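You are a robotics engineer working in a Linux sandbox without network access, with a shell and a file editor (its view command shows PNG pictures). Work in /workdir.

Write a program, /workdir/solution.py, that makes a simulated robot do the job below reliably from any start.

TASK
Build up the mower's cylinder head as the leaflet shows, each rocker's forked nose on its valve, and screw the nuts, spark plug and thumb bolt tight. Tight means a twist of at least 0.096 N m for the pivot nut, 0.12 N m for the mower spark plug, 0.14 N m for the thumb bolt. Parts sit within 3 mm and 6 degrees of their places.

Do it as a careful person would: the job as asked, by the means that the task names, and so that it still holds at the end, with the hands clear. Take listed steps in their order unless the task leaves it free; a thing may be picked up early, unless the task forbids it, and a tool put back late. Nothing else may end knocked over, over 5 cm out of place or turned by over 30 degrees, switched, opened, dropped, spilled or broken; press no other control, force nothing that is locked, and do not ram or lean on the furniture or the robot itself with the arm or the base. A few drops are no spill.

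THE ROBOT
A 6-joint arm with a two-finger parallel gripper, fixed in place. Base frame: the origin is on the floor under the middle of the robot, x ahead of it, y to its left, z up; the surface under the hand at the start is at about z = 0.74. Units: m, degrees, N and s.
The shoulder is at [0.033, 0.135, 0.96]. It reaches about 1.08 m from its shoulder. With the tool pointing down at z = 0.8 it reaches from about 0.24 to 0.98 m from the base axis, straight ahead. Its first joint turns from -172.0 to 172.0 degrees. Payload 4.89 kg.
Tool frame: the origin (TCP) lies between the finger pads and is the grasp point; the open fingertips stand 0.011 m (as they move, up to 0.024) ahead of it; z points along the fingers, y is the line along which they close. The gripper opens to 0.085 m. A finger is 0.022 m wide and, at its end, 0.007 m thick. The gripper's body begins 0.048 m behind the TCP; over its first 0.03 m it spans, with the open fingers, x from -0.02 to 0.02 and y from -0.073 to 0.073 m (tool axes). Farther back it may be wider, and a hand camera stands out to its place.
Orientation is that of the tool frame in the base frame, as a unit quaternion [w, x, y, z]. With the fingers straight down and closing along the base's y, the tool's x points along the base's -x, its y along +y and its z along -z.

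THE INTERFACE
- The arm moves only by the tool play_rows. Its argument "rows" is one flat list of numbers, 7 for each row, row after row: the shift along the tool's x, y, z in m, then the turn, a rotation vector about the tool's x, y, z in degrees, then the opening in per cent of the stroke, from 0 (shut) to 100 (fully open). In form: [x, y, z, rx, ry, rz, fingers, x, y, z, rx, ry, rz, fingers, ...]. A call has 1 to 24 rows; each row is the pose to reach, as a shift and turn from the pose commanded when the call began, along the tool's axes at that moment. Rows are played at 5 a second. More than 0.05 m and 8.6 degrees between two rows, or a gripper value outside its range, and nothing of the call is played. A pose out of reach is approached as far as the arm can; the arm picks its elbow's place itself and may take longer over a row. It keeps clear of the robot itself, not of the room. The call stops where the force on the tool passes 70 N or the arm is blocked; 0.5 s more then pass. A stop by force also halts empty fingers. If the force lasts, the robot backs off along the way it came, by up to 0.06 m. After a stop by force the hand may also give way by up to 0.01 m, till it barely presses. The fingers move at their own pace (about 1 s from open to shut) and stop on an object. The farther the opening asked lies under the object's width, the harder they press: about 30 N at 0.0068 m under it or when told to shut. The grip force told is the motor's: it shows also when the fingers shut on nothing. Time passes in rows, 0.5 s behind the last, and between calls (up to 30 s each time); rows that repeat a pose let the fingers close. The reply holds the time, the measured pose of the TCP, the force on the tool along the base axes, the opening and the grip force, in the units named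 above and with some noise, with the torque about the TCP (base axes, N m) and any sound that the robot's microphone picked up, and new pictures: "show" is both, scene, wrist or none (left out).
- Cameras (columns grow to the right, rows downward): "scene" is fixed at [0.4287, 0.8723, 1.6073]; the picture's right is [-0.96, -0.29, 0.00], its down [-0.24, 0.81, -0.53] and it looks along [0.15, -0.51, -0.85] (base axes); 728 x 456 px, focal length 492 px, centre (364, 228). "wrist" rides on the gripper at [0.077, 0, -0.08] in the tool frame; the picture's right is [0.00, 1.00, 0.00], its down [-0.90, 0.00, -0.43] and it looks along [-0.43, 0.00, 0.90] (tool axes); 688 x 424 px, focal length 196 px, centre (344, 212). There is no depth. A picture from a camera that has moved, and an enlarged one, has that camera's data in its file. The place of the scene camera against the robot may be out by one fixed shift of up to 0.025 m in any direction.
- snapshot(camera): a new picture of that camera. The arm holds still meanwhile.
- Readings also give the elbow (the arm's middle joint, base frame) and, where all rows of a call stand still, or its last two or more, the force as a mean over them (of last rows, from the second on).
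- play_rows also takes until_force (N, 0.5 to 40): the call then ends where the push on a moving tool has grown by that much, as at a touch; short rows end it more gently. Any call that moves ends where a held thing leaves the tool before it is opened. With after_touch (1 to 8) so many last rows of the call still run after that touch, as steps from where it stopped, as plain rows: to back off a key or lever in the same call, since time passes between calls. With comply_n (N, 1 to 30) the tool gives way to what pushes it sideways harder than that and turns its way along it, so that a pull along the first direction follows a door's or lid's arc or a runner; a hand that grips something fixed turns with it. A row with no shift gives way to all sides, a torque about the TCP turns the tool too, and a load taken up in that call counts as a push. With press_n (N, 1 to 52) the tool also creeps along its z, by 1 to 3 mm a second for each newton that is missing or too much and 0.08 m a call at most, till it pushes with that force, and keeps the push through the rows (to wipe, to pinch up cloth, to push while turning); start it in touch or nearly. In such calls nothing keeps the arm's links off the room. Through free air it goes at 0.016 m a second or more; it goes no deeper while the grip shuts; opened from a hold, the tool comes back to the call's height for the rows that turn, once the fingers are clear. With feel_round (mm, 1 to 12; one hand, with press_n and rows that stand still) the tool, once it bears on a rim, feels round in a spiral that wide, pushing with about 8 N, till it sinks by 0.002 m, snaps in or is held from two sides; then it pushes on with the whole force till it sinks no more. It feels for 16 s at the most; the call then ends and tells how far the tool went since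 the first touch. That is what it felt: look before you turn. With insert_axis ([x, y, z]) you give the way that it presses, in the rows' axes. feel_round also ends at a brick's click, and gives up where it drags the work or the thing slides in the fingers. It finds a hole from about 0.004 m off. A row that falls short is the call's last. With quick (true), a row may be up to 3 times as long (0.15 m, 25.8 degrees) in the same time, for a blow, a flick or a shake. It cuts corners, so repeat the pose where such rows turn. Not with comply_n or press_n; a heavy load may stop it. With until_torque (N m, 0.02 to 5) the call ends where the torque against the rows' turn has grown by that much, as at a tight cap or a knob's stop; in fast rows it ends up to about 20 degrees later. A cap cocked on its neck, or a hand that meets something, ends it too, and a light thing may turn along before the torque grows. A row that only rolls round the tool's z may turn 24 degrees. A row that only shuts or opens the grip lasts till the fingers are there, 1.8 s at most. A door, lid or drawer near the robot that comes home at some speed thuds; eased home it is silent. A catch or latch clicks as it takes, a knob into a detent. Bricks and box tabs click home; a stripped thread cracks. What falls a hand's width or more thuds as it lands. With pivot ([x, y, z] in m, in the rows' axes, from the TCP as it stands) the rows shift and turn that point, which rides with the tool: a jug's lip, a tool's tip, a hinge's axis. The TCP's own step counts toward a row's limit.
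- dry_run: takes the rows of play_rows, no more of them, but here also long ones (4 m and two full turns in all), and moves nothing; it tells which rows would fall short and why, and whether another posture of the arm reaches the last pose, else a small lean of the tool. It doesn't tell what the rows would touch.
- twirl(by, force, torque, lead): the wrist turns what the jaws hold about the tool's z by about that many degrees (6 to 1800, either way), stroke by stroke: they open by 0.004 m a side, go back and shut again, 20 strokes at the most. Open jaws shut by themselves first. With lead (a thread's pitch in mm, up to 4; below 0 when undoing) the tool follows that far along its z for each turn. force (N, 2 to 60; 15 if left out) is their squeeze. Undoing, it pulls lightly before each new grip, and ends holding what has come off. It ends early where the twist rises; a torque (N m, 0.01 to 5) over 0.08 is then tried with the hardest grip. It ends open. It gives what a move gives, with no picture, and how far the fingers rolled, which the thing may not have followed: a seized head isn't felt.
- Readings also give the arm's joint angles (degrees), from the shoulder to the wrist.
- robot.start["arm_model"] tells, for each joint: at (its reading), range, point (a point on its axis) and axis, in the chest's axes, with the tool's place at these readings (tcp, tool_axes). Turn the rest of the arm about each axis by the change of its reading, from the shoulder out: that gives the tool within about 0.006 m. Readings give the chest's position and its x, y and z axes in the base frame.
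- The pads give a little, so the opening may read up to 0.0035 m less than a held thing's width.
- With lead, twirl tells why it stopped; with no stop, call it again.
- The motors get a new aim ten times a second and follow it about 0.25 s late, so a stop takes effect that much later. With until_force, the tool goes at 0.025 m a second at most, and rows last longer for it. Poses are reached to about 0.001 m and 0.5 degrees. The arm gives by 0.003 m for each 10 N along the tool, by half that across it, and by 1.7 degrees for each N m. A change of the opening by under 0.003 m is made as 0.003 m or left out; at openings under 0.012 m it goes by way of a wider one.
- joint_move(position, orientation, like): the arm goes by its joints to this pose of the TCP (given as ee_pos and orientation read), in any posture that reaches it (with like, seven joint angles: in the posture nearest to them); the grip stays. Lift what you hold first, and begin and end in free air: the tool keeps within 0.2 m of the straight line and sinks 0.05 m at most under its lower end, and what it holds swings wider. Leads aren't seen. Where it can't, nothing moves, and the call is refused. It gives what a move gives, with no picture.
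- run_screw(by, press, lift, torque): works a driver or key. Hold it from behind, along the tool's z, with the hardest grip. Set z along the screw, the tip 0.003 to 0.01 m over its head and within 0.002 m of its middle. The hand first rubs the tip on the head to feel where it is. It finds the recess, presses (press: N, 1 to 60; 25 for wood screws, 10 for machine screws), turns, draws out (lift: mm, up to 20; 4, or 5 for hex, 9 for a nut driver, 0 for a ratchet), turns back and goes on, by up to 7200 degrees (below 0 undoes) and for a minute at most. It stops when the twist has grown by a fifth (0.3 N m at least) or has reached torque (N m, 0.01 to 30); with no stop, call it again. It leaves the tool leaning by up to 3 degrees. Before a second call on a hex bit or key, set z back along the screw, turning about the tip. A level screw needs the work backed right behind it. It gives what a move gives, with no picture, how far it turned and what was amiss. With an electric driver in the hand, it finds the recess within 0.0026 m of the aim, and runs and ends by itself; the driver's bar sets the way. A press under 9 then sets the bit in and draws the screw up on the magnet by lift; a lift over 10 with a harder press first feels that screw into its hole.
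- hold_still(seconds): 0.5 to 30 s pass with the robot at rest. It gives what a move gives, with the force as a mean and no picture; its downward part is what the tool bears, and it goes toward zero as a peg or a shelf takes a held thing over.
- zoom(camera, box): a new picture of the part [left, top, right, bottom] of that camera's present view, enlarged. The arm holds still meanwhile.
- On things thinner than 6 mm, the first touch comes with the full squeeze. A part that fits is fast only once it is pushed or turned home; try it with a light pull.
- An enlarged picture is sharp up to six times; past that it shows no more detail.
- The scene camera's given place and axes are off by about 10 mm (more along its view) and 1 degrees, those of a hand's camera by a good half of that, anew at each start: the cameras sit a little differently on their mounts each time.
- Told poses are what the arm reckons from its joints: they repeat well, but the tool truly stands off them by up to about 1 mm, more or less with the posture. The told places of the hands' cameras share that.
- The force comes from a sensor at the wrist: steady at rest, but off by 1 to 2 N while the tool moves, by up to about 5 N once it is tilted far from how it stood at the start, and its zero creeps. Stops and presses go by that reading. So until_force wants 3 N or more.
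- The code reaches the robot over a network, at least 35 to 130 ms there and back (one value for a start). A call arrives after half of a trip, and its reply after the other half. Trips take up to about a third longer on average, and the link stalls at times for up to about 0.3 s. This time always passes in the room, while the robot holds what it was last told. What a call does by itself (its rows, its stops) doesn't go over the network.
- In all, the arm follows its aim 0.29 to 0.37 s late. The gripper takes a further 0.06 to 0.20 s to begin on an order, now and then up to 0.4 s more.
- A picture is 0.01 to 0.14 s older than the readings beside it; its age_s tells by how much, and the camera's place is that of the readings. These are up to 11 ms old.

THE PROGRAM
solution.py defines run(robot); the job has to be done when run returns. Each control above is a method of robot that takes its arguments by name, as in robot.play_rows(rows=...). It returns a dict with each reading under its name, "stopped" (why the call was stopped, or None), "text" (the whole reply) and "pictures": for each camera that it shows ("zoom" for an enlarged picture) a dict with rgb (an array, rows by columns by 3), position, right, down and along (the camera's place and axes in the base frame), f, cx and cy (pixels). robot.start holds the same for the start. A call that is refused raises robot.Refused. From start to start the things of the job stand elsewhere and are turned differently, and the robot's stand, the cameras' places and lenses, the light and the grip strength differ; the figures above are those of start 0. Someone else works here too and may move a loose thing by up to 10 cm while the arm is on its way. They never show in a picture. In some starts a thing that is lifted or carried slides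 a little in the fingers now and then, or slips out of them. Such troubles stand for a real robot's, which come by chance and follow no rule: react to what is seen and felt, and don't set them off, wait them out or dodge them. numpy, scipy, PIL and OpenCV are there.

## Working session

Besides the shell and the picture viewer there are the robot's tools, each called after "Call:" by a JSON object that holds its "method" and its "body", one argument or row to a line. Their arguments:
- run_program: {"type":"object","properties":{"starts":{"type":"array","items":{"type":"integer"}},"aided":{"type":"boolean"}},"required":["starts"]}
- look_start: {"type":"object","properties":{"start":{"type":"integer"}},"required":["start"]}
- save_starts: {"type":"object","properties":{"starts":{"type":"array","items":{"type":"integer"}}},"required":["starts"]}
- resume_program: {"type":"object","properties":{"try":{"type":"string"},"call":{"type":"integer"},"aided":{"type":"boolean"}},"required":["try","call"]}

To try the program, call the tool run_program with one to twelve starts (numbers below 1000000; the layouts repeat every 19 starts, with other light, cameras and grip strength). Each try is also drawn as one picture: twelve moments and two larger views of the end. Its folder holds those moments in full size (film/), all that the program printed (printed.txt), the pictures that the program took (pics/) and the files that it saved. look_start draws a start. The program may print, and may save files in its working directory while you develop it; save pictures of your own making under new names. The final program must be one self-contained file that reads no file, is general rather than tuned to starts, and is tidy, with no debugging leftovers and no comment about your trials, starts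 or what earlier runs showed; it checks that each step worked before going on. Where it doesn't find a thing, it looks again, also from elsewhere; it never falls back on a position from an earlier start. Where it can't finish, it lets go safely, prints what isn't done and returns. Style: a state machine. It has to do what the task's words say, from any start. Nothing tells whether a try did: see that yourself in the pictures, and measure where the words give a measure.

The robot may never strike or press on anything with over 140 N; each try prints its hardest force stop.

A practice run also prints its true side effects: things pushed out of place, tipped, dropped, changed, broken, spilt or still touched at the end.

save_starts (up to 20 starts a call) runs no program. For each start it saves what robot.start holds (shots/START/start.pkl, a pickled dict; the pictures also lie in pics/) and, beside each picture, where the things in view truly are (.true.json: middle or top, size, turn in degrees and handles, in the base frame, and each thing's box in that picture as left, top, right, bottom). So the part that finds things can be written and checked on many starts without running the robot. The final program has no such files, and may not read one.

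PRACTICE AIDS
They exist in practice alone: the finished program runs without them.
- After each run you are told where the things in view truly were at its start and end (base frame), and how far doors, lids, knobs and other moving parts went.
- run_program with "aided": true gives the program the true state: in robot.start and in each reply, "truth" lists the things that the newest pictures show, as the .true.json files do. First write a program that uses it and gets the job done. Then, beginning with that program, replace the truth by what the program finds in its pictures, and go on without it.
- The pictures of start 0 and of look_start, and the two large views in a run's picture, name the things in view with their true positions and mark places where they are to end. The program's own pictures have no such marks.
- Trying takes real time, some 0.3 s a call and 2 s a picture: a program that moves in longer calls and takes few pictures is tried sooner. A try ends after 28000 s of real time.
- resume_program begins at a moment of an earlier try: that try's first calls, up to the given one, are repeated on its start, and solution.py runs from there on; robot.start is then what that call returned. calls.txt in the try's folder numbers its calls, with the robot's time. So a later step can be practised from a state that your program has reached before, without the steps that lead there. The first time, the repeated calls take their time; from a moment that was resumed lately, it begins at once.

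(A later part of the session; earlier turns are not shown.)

```bash
cd /workdir && cat src/d_models.py src/d_parts.py src/e_find.py
```

```text
# ---------------------------------------------------------------- the bench, the parts and the hand
# Board frame: z = 0 on the board, x along it towards the rack, y away from the robot.
# Head frame: the same axes, with the origin under the threaded post.

SIDES = (-1, 1)
TABLE_Z, BOARD_HEIGHT = -12.0, 752.0
HEAD_ON_BOARD = at(-20.5, 35)
RACK_Z, RACK_Y = 30.0, -90.0
ROD_HOLES, PLUG_HOLE = (165.0, 210.0), 265.0
DECK_Z, RIM_Z, STUD_SEAT_Z, STUD_TOP_Z, DOWEL_TOP_Z = 78.0, 84.0, 106.0, 127.0, 96.0


def head_shape():
    pieces = [box(-63.6, 121.6, -59.6, 59.6, 75.5, DECK_Z), box(-63.6, 121.6, -59.6, 59.6, 13, 75.5, drawn=False),
              box(-78.2, 135.4, -74.4, 74.4, 0, 13.1), cylinder(8, DECK_Z, 100)]
    marks = [hole(5.3, 100), hole(8.45, DECK_Z, 88)]
    for s in SIDES:
        pieces += [box(-49.55, 49.55, s * 45.55, s * 40.2, DECK_Z, 83.7),
                   box(s * 49.55, s * 44.2, -40.2, 40.2, DECK_Z, 83.7),
                   cylinder(8, DECK_Z, 83.7, 0, s * 53), cylinder(2, 83.7, 94, 0, s * 53),
                   prism(ring(6.66, 6, s * 26, -3, 30), DECK_Z, 105.9), cylinder(4.04, 105.9, 126, s * 26, -3),
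                   cylinder(9, DECK_Z, 100.7, s * 26, 24, drawn=False), cylinder(10.5, 100.7, 103.9, s * 26, 24),
                   cylinder(3.1, 103.9, 108.45, s * 26, 24)]
        marks.append(hole(4.97, DECK_Z, s * 26, -24))
    return Shape(pieces, marks, 2.5)


def board_shape():
    pieces = [box(-369.3, 369.3, -134.5, 134.5, TABLE_Z, 0), box(147.3, 344.7, -110, -70, 0, RACK_Z)]
    pieces += [box(-325, -175, 35 + s * 35.1, 35 + s * 42.9, 0, 8.8) for s in SIDES]
    return Shape(pieces, [hole(4, RACK_Z, x, RACK_Y) for x in (*ROD_HOLES, 325)], 4.0)


def gasket_shape():
    pieces = []
    for s in SIDES:
        pieces += [box(-50, 50, s * 46, s * 39, 0, 2), box(s * 50, s * 43, -39, 39, 0, 2),
                   cylinder(7.9, 0, 2, 0, s * 53)]
    return Shape(pieces, [hole(2.9, z, 0, s * 53, facing) for s in SIDES for z, facing in ((2, 1), (0, -1))], 2.5)


def rod_shape():
    return Shape([cylinder(1.2, 0, 2, top=3), cylinder(3, 2, 86), cylinder(3, 86, 88, top=1.2)], spacing=2.5)


def rocker_shape():
    nose = [(s * x, y) for s in SIDES for x, y in ((6.63, 4), (6.63, 30.7), (4.55, 32.8))]
    tail = [(s * x, y) for s in SIDES for x, y in ((7, -5), (4.3, -23.3), (2.2, -25.4))]
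    pieces = [cylinder(8.6, 0, 10.15), prism(nose, 3.7, 9.6), prism(tail, 3.7, 9.6), cylinder(3.1, 9.6, 12.6, 0, -21)]
    pieces += [box(s * 4.45, s * 6.45, 23, 31, 0, 3.7) for s in SIDES]
    return Shape(pieces, [hole(5.45, 10.15), hole(5.45, 0, facing=-1)], 1.5)


def nut_shape():
    return Shape([prism(ring(9.62, 6, phase=30), -6.33, 6.33)], [hole(4.6, 6.33), hole(4.6, -6.33, facing=-1)], 1.2)


def plug_shape():
    return Shape([cylinder(6.8, -12, 0), cylinder(9.5, 0, 8.2), prism(ring(12.1, 6, phase=30), 8.2, 19.15),
                  cylinder(6.1, 19.15, 36), cylinder(6.1, 36, 52.2, drawn=False), cylinder(3.04, 52.2, 60)],
                 spacing=1.5)


def cover_shape():
    pieces = [box(-49.7, 49.7, -45.7, 45.7, 0, 50.7), box(-35.4, 35.4, -21.1, 21.1, 50.7, 63.5)]
    pieces += [cylinder(8, 0, 4.4, 0, s * 53) for s in SIDES]
    stripes = [([(-39.9, s * 31.1, 52.5), (39.9, s * 31.1, 52.5), (39.9, s * 34.9, 52.5), (-39.9, s * 34.9, 52.5)], UP)
               for s in SIDES]
    return Shape(pieces, [hole(3.6, 63.5)] + [hole(3.3, 4.4, 0, s * 53) for s in SIDES] + stripes, 3.0)


def bolt_shape():
    knob = Piece([(*p, z) for r, z in ((13.5, 63.6), (15.05, 65.1), (15.05, 74.3), (13.5, 75.8))
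                  for p in ring(r, 8, phase=22.5)])
    return Shape([cylinder(2, 0, 1, top=2.9), cylinder(2.9, 1, 58.6), cylinder(8.1, 58.6, 63.6), knob])


HEAD, BOARD = head_shape(), board_shape()
FIXTURES = Shape(BOARD.pieces[1:], spacing=0)
TABLE = Shape([box(-900, 900, -260, 600, -90, TABLE_Z)], spacing=0)
NEIGHBOURS = Shape([Piece([(x, y, z) for x in (-420, 460) for y, z in ((176, -12), (362, 256), (460, 256), (460, -12))]),
                    box(-600, -412, 60, 300, TABLE_Z, 50), box(412, 600, 60, 400, TABLE_Z, 70)], spacing=0)
STAND = Shape([cylinder(190, 0, 1060, 30)], spacing=0)

FULL_OPENING = 85.3


def fingertip(opening):
    """How far the fingertips stand ahead of the TCP."""
    return np.sqrt(57.5 ** 2 - (opening / 2 - 5.7) ** 2) - 33.5


def surface_points(piece, spacing):
    points = []
    for a, b, c in piece.corners[piece.hull.simplices]:
        n = int(np.ceil(2 * max(norm(a - b), norm(b - c), norm(c - a)) / spacing))
        u, v = np.array([(i, j) for i in range(n + 1) for j in range(n + 1 - i)]).T / n
        points.append(a + np.outer(u, b - a) + np.outer(v, c - a))
    points = np.vstack(points)
    _, first = np.unique(np.floor(points / spacing), axis=0, return_index=True)
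    return np.vstack([piece.corners, points[first]])


@functools.lru_cache(None)
def hand_shape(opening):
    """The gripper at an opening: a solid for what it hides, and padded points for what it may touch."""
    tip, half = fingertip(opening), opening / 2
    fine, coarse = [], [cylinder(40, -150, -78), box(-30, 30, -42, 42, -90, -62), box(-68, -30, -24, 24, -135, -70)]
    for s in SIDES:
        def link(width, outline):
            return Piece([(x, s * y, z) for x in (-width, width) for y, z in outline])
        fine += [box(-11, 11, s * half, s * (half + 6.6), tip - 37.5, tip),
                 link(8, [(half + 6, tip - 5), (half + 12, tip - 8), (half + 31, tip - 48), (half + 2, tip - 48)])]
        coarse += [link(19.5, [(half + 2, tip - 42), (half + 12, tip - 39), (20, -82), (7, -82)]),
                   link(14, [(half + 20, tip - 46), (half + 31, tip - 48), (62 + half / 4, -62 - half / 2), (30, -90)])]
    camera = [box(66, 100, -16, 16, -114, -72), box(30, 75, -8, 8, -122, -95)]
    near = np.vstack([surface_points(p, 3.5) for p in fine])
    far = np.vstack([surface_points(p, 9.0) for p in coarse + camera])
    return Shape(fine + coarse[:2] + coarse[3:], spacing=0), np.vstack([near, far]), np.r_[0 * near[:, 0], 2.5 + 0 * far[:, 0]]


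# ---------------------------------------------------------------- the kinds of parts

def spins(step, whole=360):
    return [turn('z', yaw) for yaw in np.arange(0, whole, step)]


def both_ways_up(turns, middle):
    return turns + [T @ at(z=2 * middle) @ turn('x', 180) for T in turns]


def slanted(degrees, yaw=0):
    """A direction so many degrees off a part's axis."""
    return (turn('z', yaw) @ turn('y', degrees))[:3, 2]


class Pinch:
    """A place to take a part: the point between the pads, the line they close along, the width there.

    depths tells how far the fingertips may reach past the point, the best first.
    """

    def __init__(self, point, closing, width, depths, penalty=0.0):
        self.point, self.closing = np.array(point, float), np.array(closing, float)
        self.width, self.depths, self.penalty = width, depths, penalty


def all_round(z, step, widths, depths, penalty=0.0):
    """Pinches across a part's axis; with two widths, every other one is across corners."""
    return [Pinch((0, 0, z), turn('z', yaw)[:3, 0], widths[k % len(widths)], depths, penalty + 1.5 * (k % len(widths)))
            for k, yaw in enumerate(np.arange(0, 180, step))]


class Kind:
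    """What the program knows about one sort of part."""

    def __init__(self, name, shape, colour, spread, spot, rests, pinches, turns, entry,
                 anchor=None, is_round=False, righting=(), thread=None):
        self.name, self.shape = name, shape
        self.colour, self.spread = np.array(colour), np.array(spread)   # green, warm and light, against the board's
        self.spot, self.anchor = spot, shape.middle if anchor is None else np.array(anchor, float)
        self.rests = rests          # directions that may point up, each with the turn after which it looks the same
        self.pinches = pinches
        self.turns = turns          # the turns that leave it as good on its seat
        self.entry = entry          # the height over its seat where it may first touch
        self.is_round = is_round
        self.righting = righting    # directions to set it down by, their slack, and the steps then left to stand right
        self.thread = thread


Thread = collections.namedtuple('Thread', 'lead torque ride grip')
X, Y = np.eye(3)[:2]
STEEL = (-0.04, 0.09)

GASKET = Kind(
    'gasket', gasket_shape(), (0.46, -0.11, 0), (0.11, 0.15, 1), 30, [(UP, 180)],
    [Pinch((s * 46.5, y, 1), X, 7, (4, 0.7), y == 0) for s in SIDES for y in (-21, 0, 21)]
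    + [Pinch((x, s * 42.5, 1), Y, 7, (4, 0.7), 1) for s in SIDES for x in (-24, 24)],
    both_ways_up(spins(180), 1), 12)
ROD = Kind(
    'push rod', rod_shape(), (*STEEL, 0), (0.035, 0.06, 1), 5, [(UP, 1)] + [(slanted(a), 180) for a in (90, 80)],
    all_round(79, 30, [6], (9, 4, 2)) + all_round(9, 30, [6], (9, 4, 2)),
    both_ways_up(spins(15), 44), 57, is_round=True)
ROCKER = Kind(
    'rocker', rocker_shape(), (0.24, 1.1, 0), (0.08, 0.35, 1), 7,
    [(slanted(a, 90), 360) for a in (0, 180, 20, -20, 160, 200)] + [(X, 360), (-X, 360)],
    [Pinch((0, 0, 5.1), X, 17.9, (3.6, 2)), Pinch((0, 3.7, 6.6), Y, 58.3, (3.5, 2, 0.5), 4)],
    [np.eye(4)], 21, righting=[(UP, 28, 0), (X, 10, 1), (-X, 10, 1)])
NUT = Kind(
    'nut', nut_shape(), (*STEEL, -0.7), (0.035, 0.06, 0.6), 6, [(UP, 60), (X, 180)],
    all_round(0, 30, [16.8, 19.2], (1.6, 3.5)),
    both_ways_up(spins(15), 0), 11, righting=[(UP, 28, 0), (-UP, 28, 0)], thread=Thread(1.25, 0.18, 8.5, -1.6))
PLUG = Kind(
    'spark plug', plug_shape(), (-0.02, 0.17, 0.65), (0.04, 0.08, 0.4), 6, [(UP, 60), (slanted(95), 360), (slanted(85), 360)],
    all_round(13.7, 30, [21, 24.2], (4.5, 7, 2)) + all_round(42, 30, [12.2], (8, 4), 3),
    spins(15), 12, anchor=(0, 0, 34), thread=Thread(1.25, 0.22, 10.5, 9.2))
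COVER = Kind(
    'cover', cover_shape(), (*STEEL, -0.7), (0.035, 0.06, 0.6), 30, [(UP, 180)],
    [Pinch((0, 0, 57.5), Y, 42.2, (3.5,)), Pinch((0, 0, 57.5), X, 70.8, (3.5,), 2)],
    spins(180), 10, anchor=(0, 0, 50))
BOLT = Kind(
    'thumb bolt', bolt_shape(), (-0.04, 1.7, -0.1), (0.15, 0.45, 1), 8,
    [(slanted(a), 360) for a in (80, 91, 69, 102)] + [(slanted(80, 22.5), 360), (UP, 45)],
    all_round(69.7, 22.5, [27.8, 30], (5, 8, 2.5)),
    spins(15), 58, anchor=(0, 0, 68), thread=Thread(1.0, 0.25, 7.0, 64.7))

STEPS = [(GASKET, at(z=RIM_Z)), *[(ROD, at(s * 26, -24, 21.7)) for s in SIDES],
         *[(ROCKER, at(s * 26, -3, 106)) for s in SIDES], *[(NUT, at(s * 26, -3, 122.5)) for s in SIDES],
         (PLUG, at(88, 0, DECK_Z)), (COVER, at(z=86)), (BOLT, at(z=91.4))]
STORED = [(GASKET, at(-250, 35, 9)), (PLUG, at(265, RACK_Y, RACK_Z)),
          *[(ROD, at(x, RACK_Y, 3) @ turn('x', -3)) for x in ROD_HOLES]]


# ---------------------------------------------------------------- finding things in pictures

def tints(rgb):
    """How green, how warm and how light each pixel is."""
    r, g, b = np.moveaxis(np.log(rgb + 10.0), -1, 0)
    return np.stack([g - (r + b) / 2, r - b, (r + g + b) / 3], -1).astype(np.float32)


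def guess_board(view):
    """The board's pose in the base frame, from the colours of a view laid flat on its level."""
    cell, half = 6.0, 200
    axis = (np.arange(2 * half) - half) * cell
    ground = np.stack([*np.meshgrid(axis, axis), np.full((2 * half, 2 * half), BOARD_HEIGHT)], -1)
    pixels = view.project(ground)
    colours = view.sample(tints(view.soft), pixels)
    seen = view.unhidden(ground.reshape(-1, 3)).reshape(ground.shape[:2])
    green = (np.clip((colours[..., 0] - 0.1) / 0.08, -1, 1) * (colours[..., 1] < 0.2) - (colours[..., 1] >= 0.2)) * seen
    wood = np.clip((colours[..., 1] - 0.3) / 0.3, 0, 1) * seen
    near = np.stack(np.meshgrid(axis[half - 80:half + 81], axis[half - 80:half + 81]), -1)
    best = (-np.inf, None)
    for yaw in range(0, 360, 3):
        x, y = np.abs(np.moveaxis(near @ turn('z', yaw)[:2, :2], -1, 0))
        rack = np.all(np.abs(near @ turn('z', yaw)[:2, :2] - (246, RACK_Y)) < (105, 30), -1)
        board = (x < 370) & (y < 135)
        rim = (x < 410) & (y < 175) & ~board
        score = cv2.filter2D(green.astype(np.float32), -1, np.float32(rim / rim.sum() - board / board.sum()))
        score += cv2.filter2D(wood.astype(np.float32), -1, np.float32(rack / rack.sum()))
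        score[ground[..., :2] @ turn('z', yaw)[:2, 1] < 250] = -np.inf
        spot = np.unravel_index(score.argmax(), score.shape)
        if score[spot] > best[0]:
            best = score[spot], at(*ground[spot]) @ turn('z', yaw)
    return best


class Survey:
    """Views of the whole bench, laid on its surface to tell where each kind's colour stands out."""

    CELL = 2.5

    def __init__(self, views, board, head):
        self.views, self.head = views, head
        x, y = np.meshgrid(np.arange(-480, 480, self.CELL), np.arange(-215, 200, self.CELL))
        self.ground = apply(board.pose, np.stack([x, y, np.full_like(x, TABLE_Z)], -1))
        for thing, index in ((board, 0), (board, 1), (head, 2), (head, 0)):
            corners = thing.shape.pieces[index].corners
            local = apply(inverse(thing.pose), self.ground)[..., :2]
            under = np.all((local > corners[:, :2].min(0)) & (local < corners[:, :2].max(0)), -1)
            self.ground[under, 2] = apply(thing.pose, corners)[:, 2].max()
        bare = (np.abs(x) < 360) & (np.abs(y) < 125) & (self.ground[..., 2] < 5)
        self.seen = [v.unhidden((self.ground + 9 * UP).reshape(-1, 3)).reshape(x.shape) for v in views]
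        self.tints = [tints(v.soft) for v in views]
        on_board = [v.sample(t, v.project(self.ground))[seen & bare] for v, t, seen in zip(views, self.tints, self.seen)]
        usual = np.median(np.vstack(on_board), 0)
        for t, colours in zip(self.tints, on_board):
            t -= np.r_[usual[:2], np.median(colours[:, 2]) if len(colours) > 500 else usual[2]].astype(np.float32)

    def leads(self, kind):
        """The points where a part of this kind may lie, the likeliest first, each with its promise."""
        points = self.ground + (kind.anchor[2] if kind is COVER else 8) * UP
        total, count = 0.0, 0.3
        for v, t, seen in zip(self.views, self.tints, self.seen):
            like = np.exp(-0.5 * (((t - kind.colour) / kind.spread) ** 2).sum(-1)).astype(np.float32)
            total, count = total + seen * v.sample(like, v.project(points)), count + seen
        size = kind.spot / self.CELL
        promise = cv2.GaussianBlur(total / count, (0, 0), size * (1.5 if kind is GASKET else 1))
        if kind.spot < 20:
            promise -= cv2.GaussianBlur(total / count, (0, 0), 2.5 * size)
        peaks = (promise == cv2.dilate(promise, np.ones((int(4 * size),) * 2))) & (promise > 0.008)
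        promise = promise * np.where(self.ground[..., 2] > 5, 0.4, 1)
        order = np.argsort(-promise[peaks])
        return list(zip(promise[peaks][order], points[peaks][order]))

    def showing(self, point):
        """The two views that show a point best."""
        views = [v for v in self.views if v.unhidden(point[None] + 5 * UP)[0]]
        return sorted(views, key=lambda v: np.abs(v.project(point) / v.size - 0.5).max())[:2]


def attitudes(kind, thorough=False):
    """The ways a part of this kind may lie."""
    rests = kind.rests
    if thorough:
        rests = [(slanted(np.degrees(np.arccos(1 - (2 * k + 1) / 90)), 137.5 * k), 360) for k in range(90)]
    step = float(np.clip(400 / kind.shape.radius, 6, 15)) * (1.3 if thorough else 1)
    return [spin @ tipping(up, UP) for up, period in rests for spin in spins(step, period)]


def recognise(kind, anchor, views, span, thorough=False):
    """The score and the pose of a part whose anchor is near a point."""
    guesses = [placed(R, anchor - R[:3, :3] @ kind.anchor) for R in attitudes(kind, thorough)]
    return search(kind.shape, guesses, views, span, (4, 4, 4, 10, 10, 10), 12 if thorough else 6)
```

```bash
cd /workdir && cat src/f_arm.py src/g_cell.py src/h_plan.py
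```

```text
# ---------------------------------------------------------------- the arm's controls

class Trouble(Exception):
    """A step did not go as planned."""


def between(start, goal, shift=40.0, degrees=7.5):
    """Poses on the straight way to a goal, the start left out."""
    v = to_vector(inverse(start) @ goal)
    n = int(np.ceil(max(norm(v[:3]) / shift, norm(v[3:]) / degrees, 1)))
    return [start @ from_vector(v * k / n) for k in range(1, n + 1)]


class Arm:
    """Moves, grips and pictures, with all poses in the working frame."""

    def __init__(self, robot):
        self.robot, self.kinematics = robot, Kinematics(robot.start)
        self.frame, self.camera_error, self.opening = np.eye(4), np.eye(4), FULL_OPENING
        self.read(robot.start)
        self.aim = self.pose
        self.lens = robot.start['pictures']['wrist']
        self.told_mount = inverse(self.pose) @ camera_pose(self.lens)

    def read(self, reply):
        w, x, y, z = reply['orientation']
        T = at(*(1000 * np.array(reply['ee_pos'])))
        T[:3, :3] = Rotation.from_quat([x, y, z, w]).as_matrix()
        self.pose, self.width = inverse(self.frame) @ T, 1000 * reply['width']
        self.force = np.array(reply['force']) @ self.frame[:3, :3]
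        return reply

    def shift_frame(self, T):
        """Make T the origin of the working frame."""
        self.frame, self.pose, self.aim = self.frame @ T, inverse(T) @ self.pose, inverse(T) @ self.aim

    @property
    def mount(self):
        return self.told_mount @ self.camera_error

    def joints(self, T, margin=3.0):
        return self.kinematics.joints(self.frame @ T, margin)

    def frames(self, q):
        return [inverse(self.frame) @ T for T in self.kinematics.frames(q)]

    def play(self, poses, **options):
        """Go through the poses; False where the call was stopped on the way."""
        for k in range(0, len(poses), 20):
            part = poses[k:k + 20]
            rows = [np.r_[to_vector(inverse(self.aim) @ T) / [1e3, 1e3, 1e3, 1, 1, 1], self.opening / FULL_OPENING * 100]
                    for T in part]
            reply = self.read(self.robot.play_rows(rows=np.concatenate(rows).tolist(), **options))
            note_reply(reply)
            if reply['stopped'] or 'out of reach' in reply['text']:
                self.aim = self.pose
                return False
            self.aim = part[-1]
        return True

    def line(self, goal, shift=40.0, **options):
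        return self.play(between(self.aim, goal, shift) + [goal], **options)

    def settle(self, goal):
        """Come to a pose as exactly as the arm can, by aiming off by what it missed."""
        self.line(goal)
        for _ in range(3):
            miss = (goal[:3, 3] - self.pose[:3, 3]) * (1, 1, 0)
            if norm(miss) < 0.3:
                break
            self.line(at(*(0.7 * miss)) @ self.aim)

    def grip(self, opening):
        self.opening = float(np.clip(opening, 0, FULL_OPENING))
        self.play([self.aim])

    def twirl(self, degrees, thread):
        """Turn a screw stroke by stroke; True where its twist was reached."""
        lead = np.sign(degrees) * thread.lead
        reply = self.read(self.robot.twirl(by=degrees, force=15, torque=thread.torque, lead=lead))
        self.aim, self.opening = self.pose, self.width
        note('twirl', {k: v for k, v in reply.items() if k in ('stopped', 'fingers rolled', 'strokes', 'sound', 'time')}, reply['text'][:0])
        return 'torque asked' in (reply['stopped'] or '')

    def picture(self, point=None, zoom=1.0, again=True):
        """A picture of the hand's camera, enlarged about a point, and the camera's pose."""
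        size, centre = np.array(self.lens['rgb'].shape[1::-1]), np.array([self.lens['cx'], self.lens['cy']])
        if zoom <= 1:
            picture = self.robot.snapshot(camera='wrist')['pictures']['wrist']
        else:
            p, half = apply(inverse(self.pose @ self.mount), point), size / zoom / 2
            middle = np.clip(centre + self.lens['f'] * p[:2] / max(p[2], 1), half, size - half)
            picture = self.robot.zoom(camera='wrist', box=np.r_[middle - half, middle + half].tolist())['pictures']['zoom']
        told = inverse(self.frame) @ camera_pose(picture)
        moved = norm((told @ inverse(self.told_mount))[:3, 3] - self.pose[:3, 3])
        self.pose = told @ inverse(self.told_mount)
        if moved > 0.35 and again:
            note('picture: still moving', moved)
            self.read(self.robot.hold_still(seconds=0.5))
            return self.picture(point, zoom, False)
        return picture, told @ self.camera_error


# ---------------------------------------------------------------- moving and looking among known things

class Thing:
    def __init__(self, shape, pose, kind=None, is_stored=False):
        self.shape, self.pose, self.kind, self.is_stored = shape, pose, kind, is_stored

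    @property
    def middle(self):
        return apply(self.pose, self.shape.middle)

    def clearance(self, points, paddings):
        """The least distance to the padded points, told up to FAR."""
        local = apply(inverse(self.pose), points)
        near = np.maximum(self.shape.low - local, local - self.shape.high).max(1) < paddings + FAR
        return min(FAR, (self.shape.distance(local[near]) - paddings[near]).min()) if near.any() else FAR


FAR = 12.0
CRUISING_Z = 70.0
GAZE = unit(np.array([-0.31, 0.0, 0.95]))
LEANS = [(0, 0), (-15, 0), (15, 0), (-30, 0), (40, 0), (0, 20), (0, -20), (-10, 35), (-10, -35)]


def pointing(yaw, lean=0.0, side=0.0):
    """The hand pointing down; a lean above zero lifts the camera."""
    return turn('z', yaw) @ DOWNWARD @ turn('y', lean) @ turn('x', side)


class Cell:
    """The arm together with what is known to stand around it."""

    def __init__(self, robot):
        self.arm = Arm(robot)
        self.board, self.head = Thing(BOARD, np.eye(4)), Thing(HEAD, HEAD_ON_BOARD)
        self.loose, self.seated = [], []
        self.held = None

    def things(self, without=None):
        seated = [Thing(kind.shape, self.head.pose @ seat, kind) for kind, seat in self.seated]
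        return [t for t in [self.board, self.head] + self.loose + seated if t is not without]

    def obstacles(self, without=None):
        room = [Thing(TABLE, self.board.pose), Thing(NEIGHBOURS, self.board.pose), Thing(STAND, inverse(self.arm.frame))]
        return room + self.things(without)

    def has_room(self, thing):
        """Whether a thing could lie so, without reaching far into any other."""
        points = apply(thing.pose, thing.shape.points)
        return all(t.clearance(points, np.zeros(len(points))) > -7 for t in self.things() + [Thing(TABLE, self.board.pose)])

    def body(self, T, opening):
        """Padded points on the hand and the wrist; None where the pose is out of reach."""
        q = self.arm.joints(T)
        if q is None:
            return None
        elbow, wrist1, wrist2, _ = self.arm.frames(q)
        _, points, paddings = hand_shape(round(opening))
        forearm = np.linspace(elbow[:3, 3], wrist1[:3, 3], 10)
        if norm(apply(T, [(85, 0, -95), (0, 0, -90), (0, 0, -20)])[:, None] - forearm).min() < 95:
            return None
        links = [*forearm[4:], apply(wrist1, (0, 134, 0)), wrist2[:3, 3], apply(T, (0, 0, -185))]
        return np.vstack([apply(T, points), links]), np.r_[paddings, [60.0] * 8, 48.0]

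    def clearance(self, T, opening, obstacles, load=None):
        """How near the hand, and a load in it, come to the obstacles."""
        body = self.body(T, opening)
        if body is None:
            return -np.inf
        points, paddings = body
        if load is not None:
            points = np.vstack([points, apply(T @ load.pose, load.shape.points)])
            paddings = np.r_[paddings, np.zeros(len(load.shape.points))]
        least = FAR
        for thing in obstacles:
            least = min(least, thing.clearance(points, paddings))
            if least < -3:
                break
        return least

    def lowest(self, T):
        """The height of the lowest point of the hand and of what it holds."""
        z = apply(T, hand_shape(round(self.arm.opening))[1])[:, 2].min()
        return z if self.held is None else min(z, apply(T @ self.held.pose, self.held.shape.corners)[:, 2].min())

    def raised(self, T, height):
        """T lifted so that nothing hangs below a height, and drawn in where that is out of reach."""
        lifted = at(z=max(0.0, height - self.lowest(T))) @ T
        outward = unit(((self.arm.frame @ T)[:3, 3] * (1, 1, 0)) @ self.arm.frame[:3, :3])
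        options = [at(*(-way * outward)) @ lifted for way in (0, 15, 30, 60, 90, -30, -60)]
        return next((option for option in options if self.arm.joints(option) is not None), T)

    def swing(self, start, goal):
        """Poses on the way through joint space, the start left out."""
        q0, q1 = self.arm.joints(start, 0), self.arm.joints(goal, 0)
        if q0 is None or q1 is None:
            return between(start, goal)
        for n in itertools.count(max(1, int(np.abs(q1 - q0).max() / 8))):
            poses = [start] + [self.arm.frames(q0 + (q1 - q0) * k / n)[3] for k in range(1, n)] + [goal]
            if all(len(between(a, b, 46, 8.2)) == 1 for a, b in zip(poses, poses[1:])):
                return poses[1:]

    def travel(self, goal):
        """Go to a pose over everything that stands in the way."""
        arm, obstacles = self.arm, self.obstacles()
        ends = [(T, self.clearance(T, arm.opening, obstacles, self.held)) for T in (arm.aim, goal)]

        def is_clear(T):
            wanted = min(FAR - 2, *(room - 1 + 0.05 * norm(T[:3, 3] - end[:3, 3]) for end, room in ends))
            return self.clearance(T, arm.opening, obstacles, self.held) >= wanted

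        for height in CRUISING_Z + np.array([0, 40, 80, 120, 170, 230, 300]):
            up, over = self.raised(arm.aim, height), self.raised(goal, height)
            way = self.swing(up, over)
            if min(self.lowest(T) for T in way) < CRUISING_Z - 15:
                continue
            way = between(arm.aim, up) + way + between(over, goal)
            if all(is_clear(T) for a, b in zip([arm.aim] + way, way) for T in between(a, b, 16, 5)):
                if not arm.play(way + [goal] * 2):
                    raise Trouble('the arm was stopped on its way')
                return
        raise Trouble('no free way for the arm')

    def view(self, point=None, radius=np.inf, without=None):
        """A picture from where the hand stands, enlarged to a ball about a point."""
        arm = self.arm
        zoom = 1.0 if point is None else min(6.0, 1.05 * norm(point - (arm.pose @ arm.mount)[:3, 3]) / radius)
        picture, pose = arm.picture(point, zoom)
        screens = [(hand_shape(round(arm.width))[0], arm.pose, 0.8)]
        screens += [(t.shape, t.pose, 0.3) for t in self.things(without)]
        return View(picture, pose, screens)

    def viewpoint(self, point, targets, distance, earlier, without, liked):
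        """A hand pose that shows the target points well, from another side than the earlier views."""
        arm, options = self.arm, []
        now, screens, obstacles = arm.joints(arm.aim, 0), self.things(without), self.obstacles()
        for yaw, (lean, side), scale in itertools.product(range(0, 360, 30), LEANS, (1, 1.35)):
            R = pointing(yaw, lean, side)
            eye = point - scale * distance * R[:3, :3] @ GAZE
            T = placed(R, eye - (R @ arm.mount)[:3, 3])
            q = arm.joints(T)
            if q is not None:
                apart = min([angle(eye - point, v.eye - point) for v in earlier], default=90)
                cost = max(0, 36 - apart) / 8 + abs(side) / 50 + 4 * (scale - 1)
                if liked is not None:
                    cost += norm(to_vector(inverse(liked) @ R)[3:]) / 25
                else:
                    cost += abs(angle(eye - point, UP) - 27) / 25 + (0 if now is None else np.abs(q - now).max() / 120)
                options.append((cost, T, eye))
        best = (np.inf, None)
        for cost, T, eye in sorted(options, key=lambda option: option[0]):
            if cost < best[0]:
                hidden = np.any([t.shape.hides(apply(inverse(t.pose), targets), apply(inverse(t.pose), eye))
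                                 for t in screens], axis=0)
                cost += 6 * hidden.mean()
                if cost < best[0] and self.clearance(T, arm.opening, obstacles, self.held) >= FAR - 1:
                    best = cost, T
        if best[1] is None:
            raise Trouble('no place to look from')
        return best[1]

    def look(self, point, radius, distance, earlier=(), without=None, targets=None, liked=None):
        """Go to a good place and take a picture of a ball about a point."""
        targets = point[None] if targets is None else targets
        self.travel(self.viewpoint(point, targets, distance, earlier, without, liked))
        return self.view(point, radius, without)


# ---------------------------------------------------------------- choosing grasps

Grasp = collections.namedtuple('Grasp', 'tool width penalty is_axial')
Plan = collections.namedtuple('Plan', 'grasp opening goal is_direct')
RELEASE_GAP = 8.0


@functools.lru_cache(None)
def grasps_of(kind):
    """Every way to hold a kind, as poses of the tool in the part's frame."""
    out = []
    for pinch, sign, pitch, slide in itertools.product(kind.pinches, SIDES, np.arange(0, 360, 7.5), (0, -4, 4)):
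        frame = at(*pinch.point) @ turn('z', heading(sign * pinch.closing) - 90) @ DOWNWARD @ turn('y', pitch)
        for k, depth in enumerate(pinch.depths):
            is_axial = pitch % 180 == 0 and slide == 0 and k == 0 and pinch.penalty == 0
            out.append(Grasp(frame @ at(slide, 0, depth - fingertip(pinch.width)), pinch.width,
                             pinch.penalty + 0.7 * k + abs(slide) / 4, is_axial))
    return out, np.array([g.tool for g in out])


def tilt_cost(up):
    """How awkward the hand is with these directions (tool axes) pointing up."""
    lean, side = np.degrees(np.arctan2(up[..., 0], -up[..., 2])), np.degrees(np.arcsin(np.clip(up[..., 1], -1, 1)))
    cost = (lean / np.where(lean > 0, 45, 30)) ** 2 + (side / 18) ** 2
    return np.where((lean > -52) & (lean < 92) & (abs(side) < 40), cost, np.inf)


def crowding(room):
    """The cost of a small clearance."""
    return np.inf if room < -0.6 else max(0.0, 1 - room / 4) ** 2


class Planner:
    """Finds a grasp that takes a part to its seat, or else one that sets it down better."""

    def __init__(self, cell, part, seat):
        self.cell, self.part, self.kind, self.seat = cell, part, part.kind, seat
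        self.others = cell.obstacles(without=part)
        self.seated = [t for t in self.others if t not in cell.loose or norm(t.middle - seat[:3, 3]) < 250]

    def candidates(self, extra):
        """The grasps that keep the fingertips off the table, with a lower bound of their cost, the cheapest first."""
        grasps, tools = grasps_of(self.kind)
        tools, widths = self.part.pose @ tools, np.array([g.width for g in grasps])
        tips = tools[:, 2, 3] + tools[:, 2, 2] * fingertip(widths) - 11 * abs(tools[:, 2, 0])
        floor = apply(self.part.pose, self.kind.shape.corners)[:, 2].min() - 5
        bounds = np.array([g.penalty for g in grasps]) + tilt_cost(tools[:, 2, :3]) + extra
        bounds[tips < floor] = np.inf
        return [(bounds[i], grasps[i]) for i in np.argsort(bounds) if bounds[i] < np.inf]

    def approach(self, grasp):
        """The cost of taking the part so, and the opening to come in with."""
        cell, T = self.cell, self.part.pose @ grasp.tool
        if cell.arm.joints(T, 4) is None or cell.arm.joints(at(z=45) @ T, 4) is None:
            return np.inf, 0
        _, points, paddings = hand_shape(round(grasp.width + 3))
        if Thing(self.kind.shape, inverse(grasp.tool)).clearance(points, paddings) < -0.2:
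            return np.inf, 0
        best = (np.inf, 0)
        for gap, extra in ((14, 0), (7, 0.6)):
            if extra < best[0]:
                opening = min(FULL_OPENING, grasp.width + gap)
                best = min(best, (extra + crowding(cell.clearance(T, opening, self.others + [self.part])), opening))
        return best

    def best(self, extra, finish, patience=900):
        best = (np.inf, None)
        for bound, grasp in self.candidates(extra)[:patience]:
            if bound >= best[0] - 0.05:
                break
            cost, opening = self.approach(grasp)
            if bound + cost < best[0]:
                more, goal = finish(grasp)
                if bound + cost + more < best[0]:
                    best = bound + cost + more, (grasp, opening, goal)
        return best

    def seating(self, tool, width):
        """The cost of seating a part held so, and the best of the turns it may take there."""
        cell, best = self.cell, (np.inf, None)
        options = []
        for S in self.kind.turns:
            T = self.seat @ S @ tool
            joints = [cell.arm.joints(at(z=z) @ T, 4) for z in (0, max(self.kind.entry + 8, 55))]
            if tilt_cost(T[2, :3]) < np.inf and all(q is not None for q in joints):
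                strain = (joints[0][5] / 250) ** 2 + max(0, 1 - joints[1][2] / 35) + ((joints[0][4] - 90) / 60) ** 2
                options.append((strain, S, T))
        for strain, S, T in sorted(options, key=lambda option: option[0]):
            if strain < best[0] - 0.05:
                cost = strain + 2 * crowding(cell.clearance(T, width + RELEASE_GAP, self.seated) - 1)
                best = (cost, S) if cost < best[0] else best
        return best

    def direct(self):
        kind, (grasps, tools) = self.kind, grasps_of(self.kind)
        flips = {round(S[2, 2]): S for S in kind.turns}.values()
        extra = np.min([tilt_cost((self.seat @ S @ tools)[:, 2, :3]) for S in flips], 0)
        if kind.thread:
            extra += [0 if g.is_axial else np.inf if kind is NUT else 1 for g in grasps]
        if kind.shape.high[2] > 50 and kind is not COVER:
            eyes = (tools @ self.cell.arm.mount)[:, :3, 3]
            extra += 3 * np.clip(1.5 - norm(eyes[:, :2]) / 40, 0, 1)
        return self.best(extra, lambda grasp: self.seating(grasp.tool, grasp.width))

    def ways_down(self):
        up = self.part.pose[2, :3]
        return self.kind.righting or [(up, 12, 0)]

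    def leans(self, tools):
        """For each way of holding, the cost of the best lean to set the part down with, and that lean."""
        leans = np.arange(-37.5, 73, 2.5)
        ups = np.c_[np.sin(np.radians(leans)), 0 * leans, -np.cos(np.radians(leans))]
        in_part = np.einsum('gij,lj->gli', tools[:, :3, :3], ups)
        costs = np.full(in_part.shape[:2], np.inf)
        for direction, slack, steps in self.ways_down():
            miss = np.degrees(np.arccos(np.clip(in_part @ direction, -1, 1))) / slack
            costs = np.minimum(costs, np.where(miss < 1, 12 * steps + 1.5 * miss ** 2, np.inf))
        costs += tilt_cost(ups)
        return costs.min(1), leans[costs.argmin(1)]

    def spots(self):
        """Free places on the board in easy reach, the nearest first."""
        cell = self.cell
        grid = apply(cell.board.pose, [(x, y, 0) for x in range(-320, 321, 20) for y in range(-90, 91, 20)])
        standing = [t for t in cell.things(self.part) if t is not cell.board] + [Thing(FIXTURES, cell.board.pose)]
        room = np.min([t.shape.distance(apply(inverse(t.pose), grid + 6 * UP)) for t in standing], 0)
        room -= norm(self.kind.shape.high[:2] - self.kind.shape.low[:2]) / 2 if self.kind.shape.high[2] < 70 else 45
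        reach = norm(apply(cell.arm.frame, grid)[:, :2])
        cost = norm(grid - self.part.middle) / 200 + np.maximum(0, 40 - room) / 10 + np.maximum(0, abs(reach - 640) - 130) / 25
        return [grid[i] for i in np.argsort(cost) if room[i] > 5][:12]

    def setting_down(self, tool, width, lean):
        """The cost of setting down a part held so, and the pose of the tool for it."""
        cell, corners = self.cell, apply(inverse(tool), self.kind.shape.corners)
        R = pointing(0, lean)
        part_low = apply(R, corners)[:, 2].min()
        hand_low = min(apply(R, hand_shape(round(w))[1])[:, 2].min() for w in (width, width + RELEASE_GAP)) - 0.5
        drop, middle = max(0.0, part_low - hand_low), apply(R @ inverse(tool), self.kind.shape.middle)
        if drop < 7:
            for rank, spot in enumerate(self.spots):
                poses = [at(*spot) @ spin @ at(-middle[0], -middle[1], -min(part_low, hand_low)) @ R for spin in spins(30)]
                strains = [(q[5] / 200) ** 2 + ((q[4] - 90) / 50) ** 2 if q is not None and q[2] > 35 else np.inf
                           for q in (cell.arm.joints(T, 8) for T in poses)]
                for i in np.argsort(strains):
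                    if strains[i] < np.inf and cell.clearance(at(z=8) @ poses[i], width + 14, self.others) > 6:
                        return drop / 2 + rank / 10, poses[i]
        return np.inf, None

    def by_way_of_the_board(self):
        def finish(grasp):
            return self.setting_down(grasp.tool, grasp.width, self.leans(grasp.tool[None])[1][0])
        return self.best(self.leans(grasps_of(self.kind)[1])[0], finish)

    def plan(self):
        cost, direct = self.direct()
        if direct:
            return Plan(*direct, True)
        cost, indirect = self.by_way_of_the_board()
        if indirect:
            return Plan(*indirect, False)
        raise Trouble(f'no way to take the {self.kind.name}')
```

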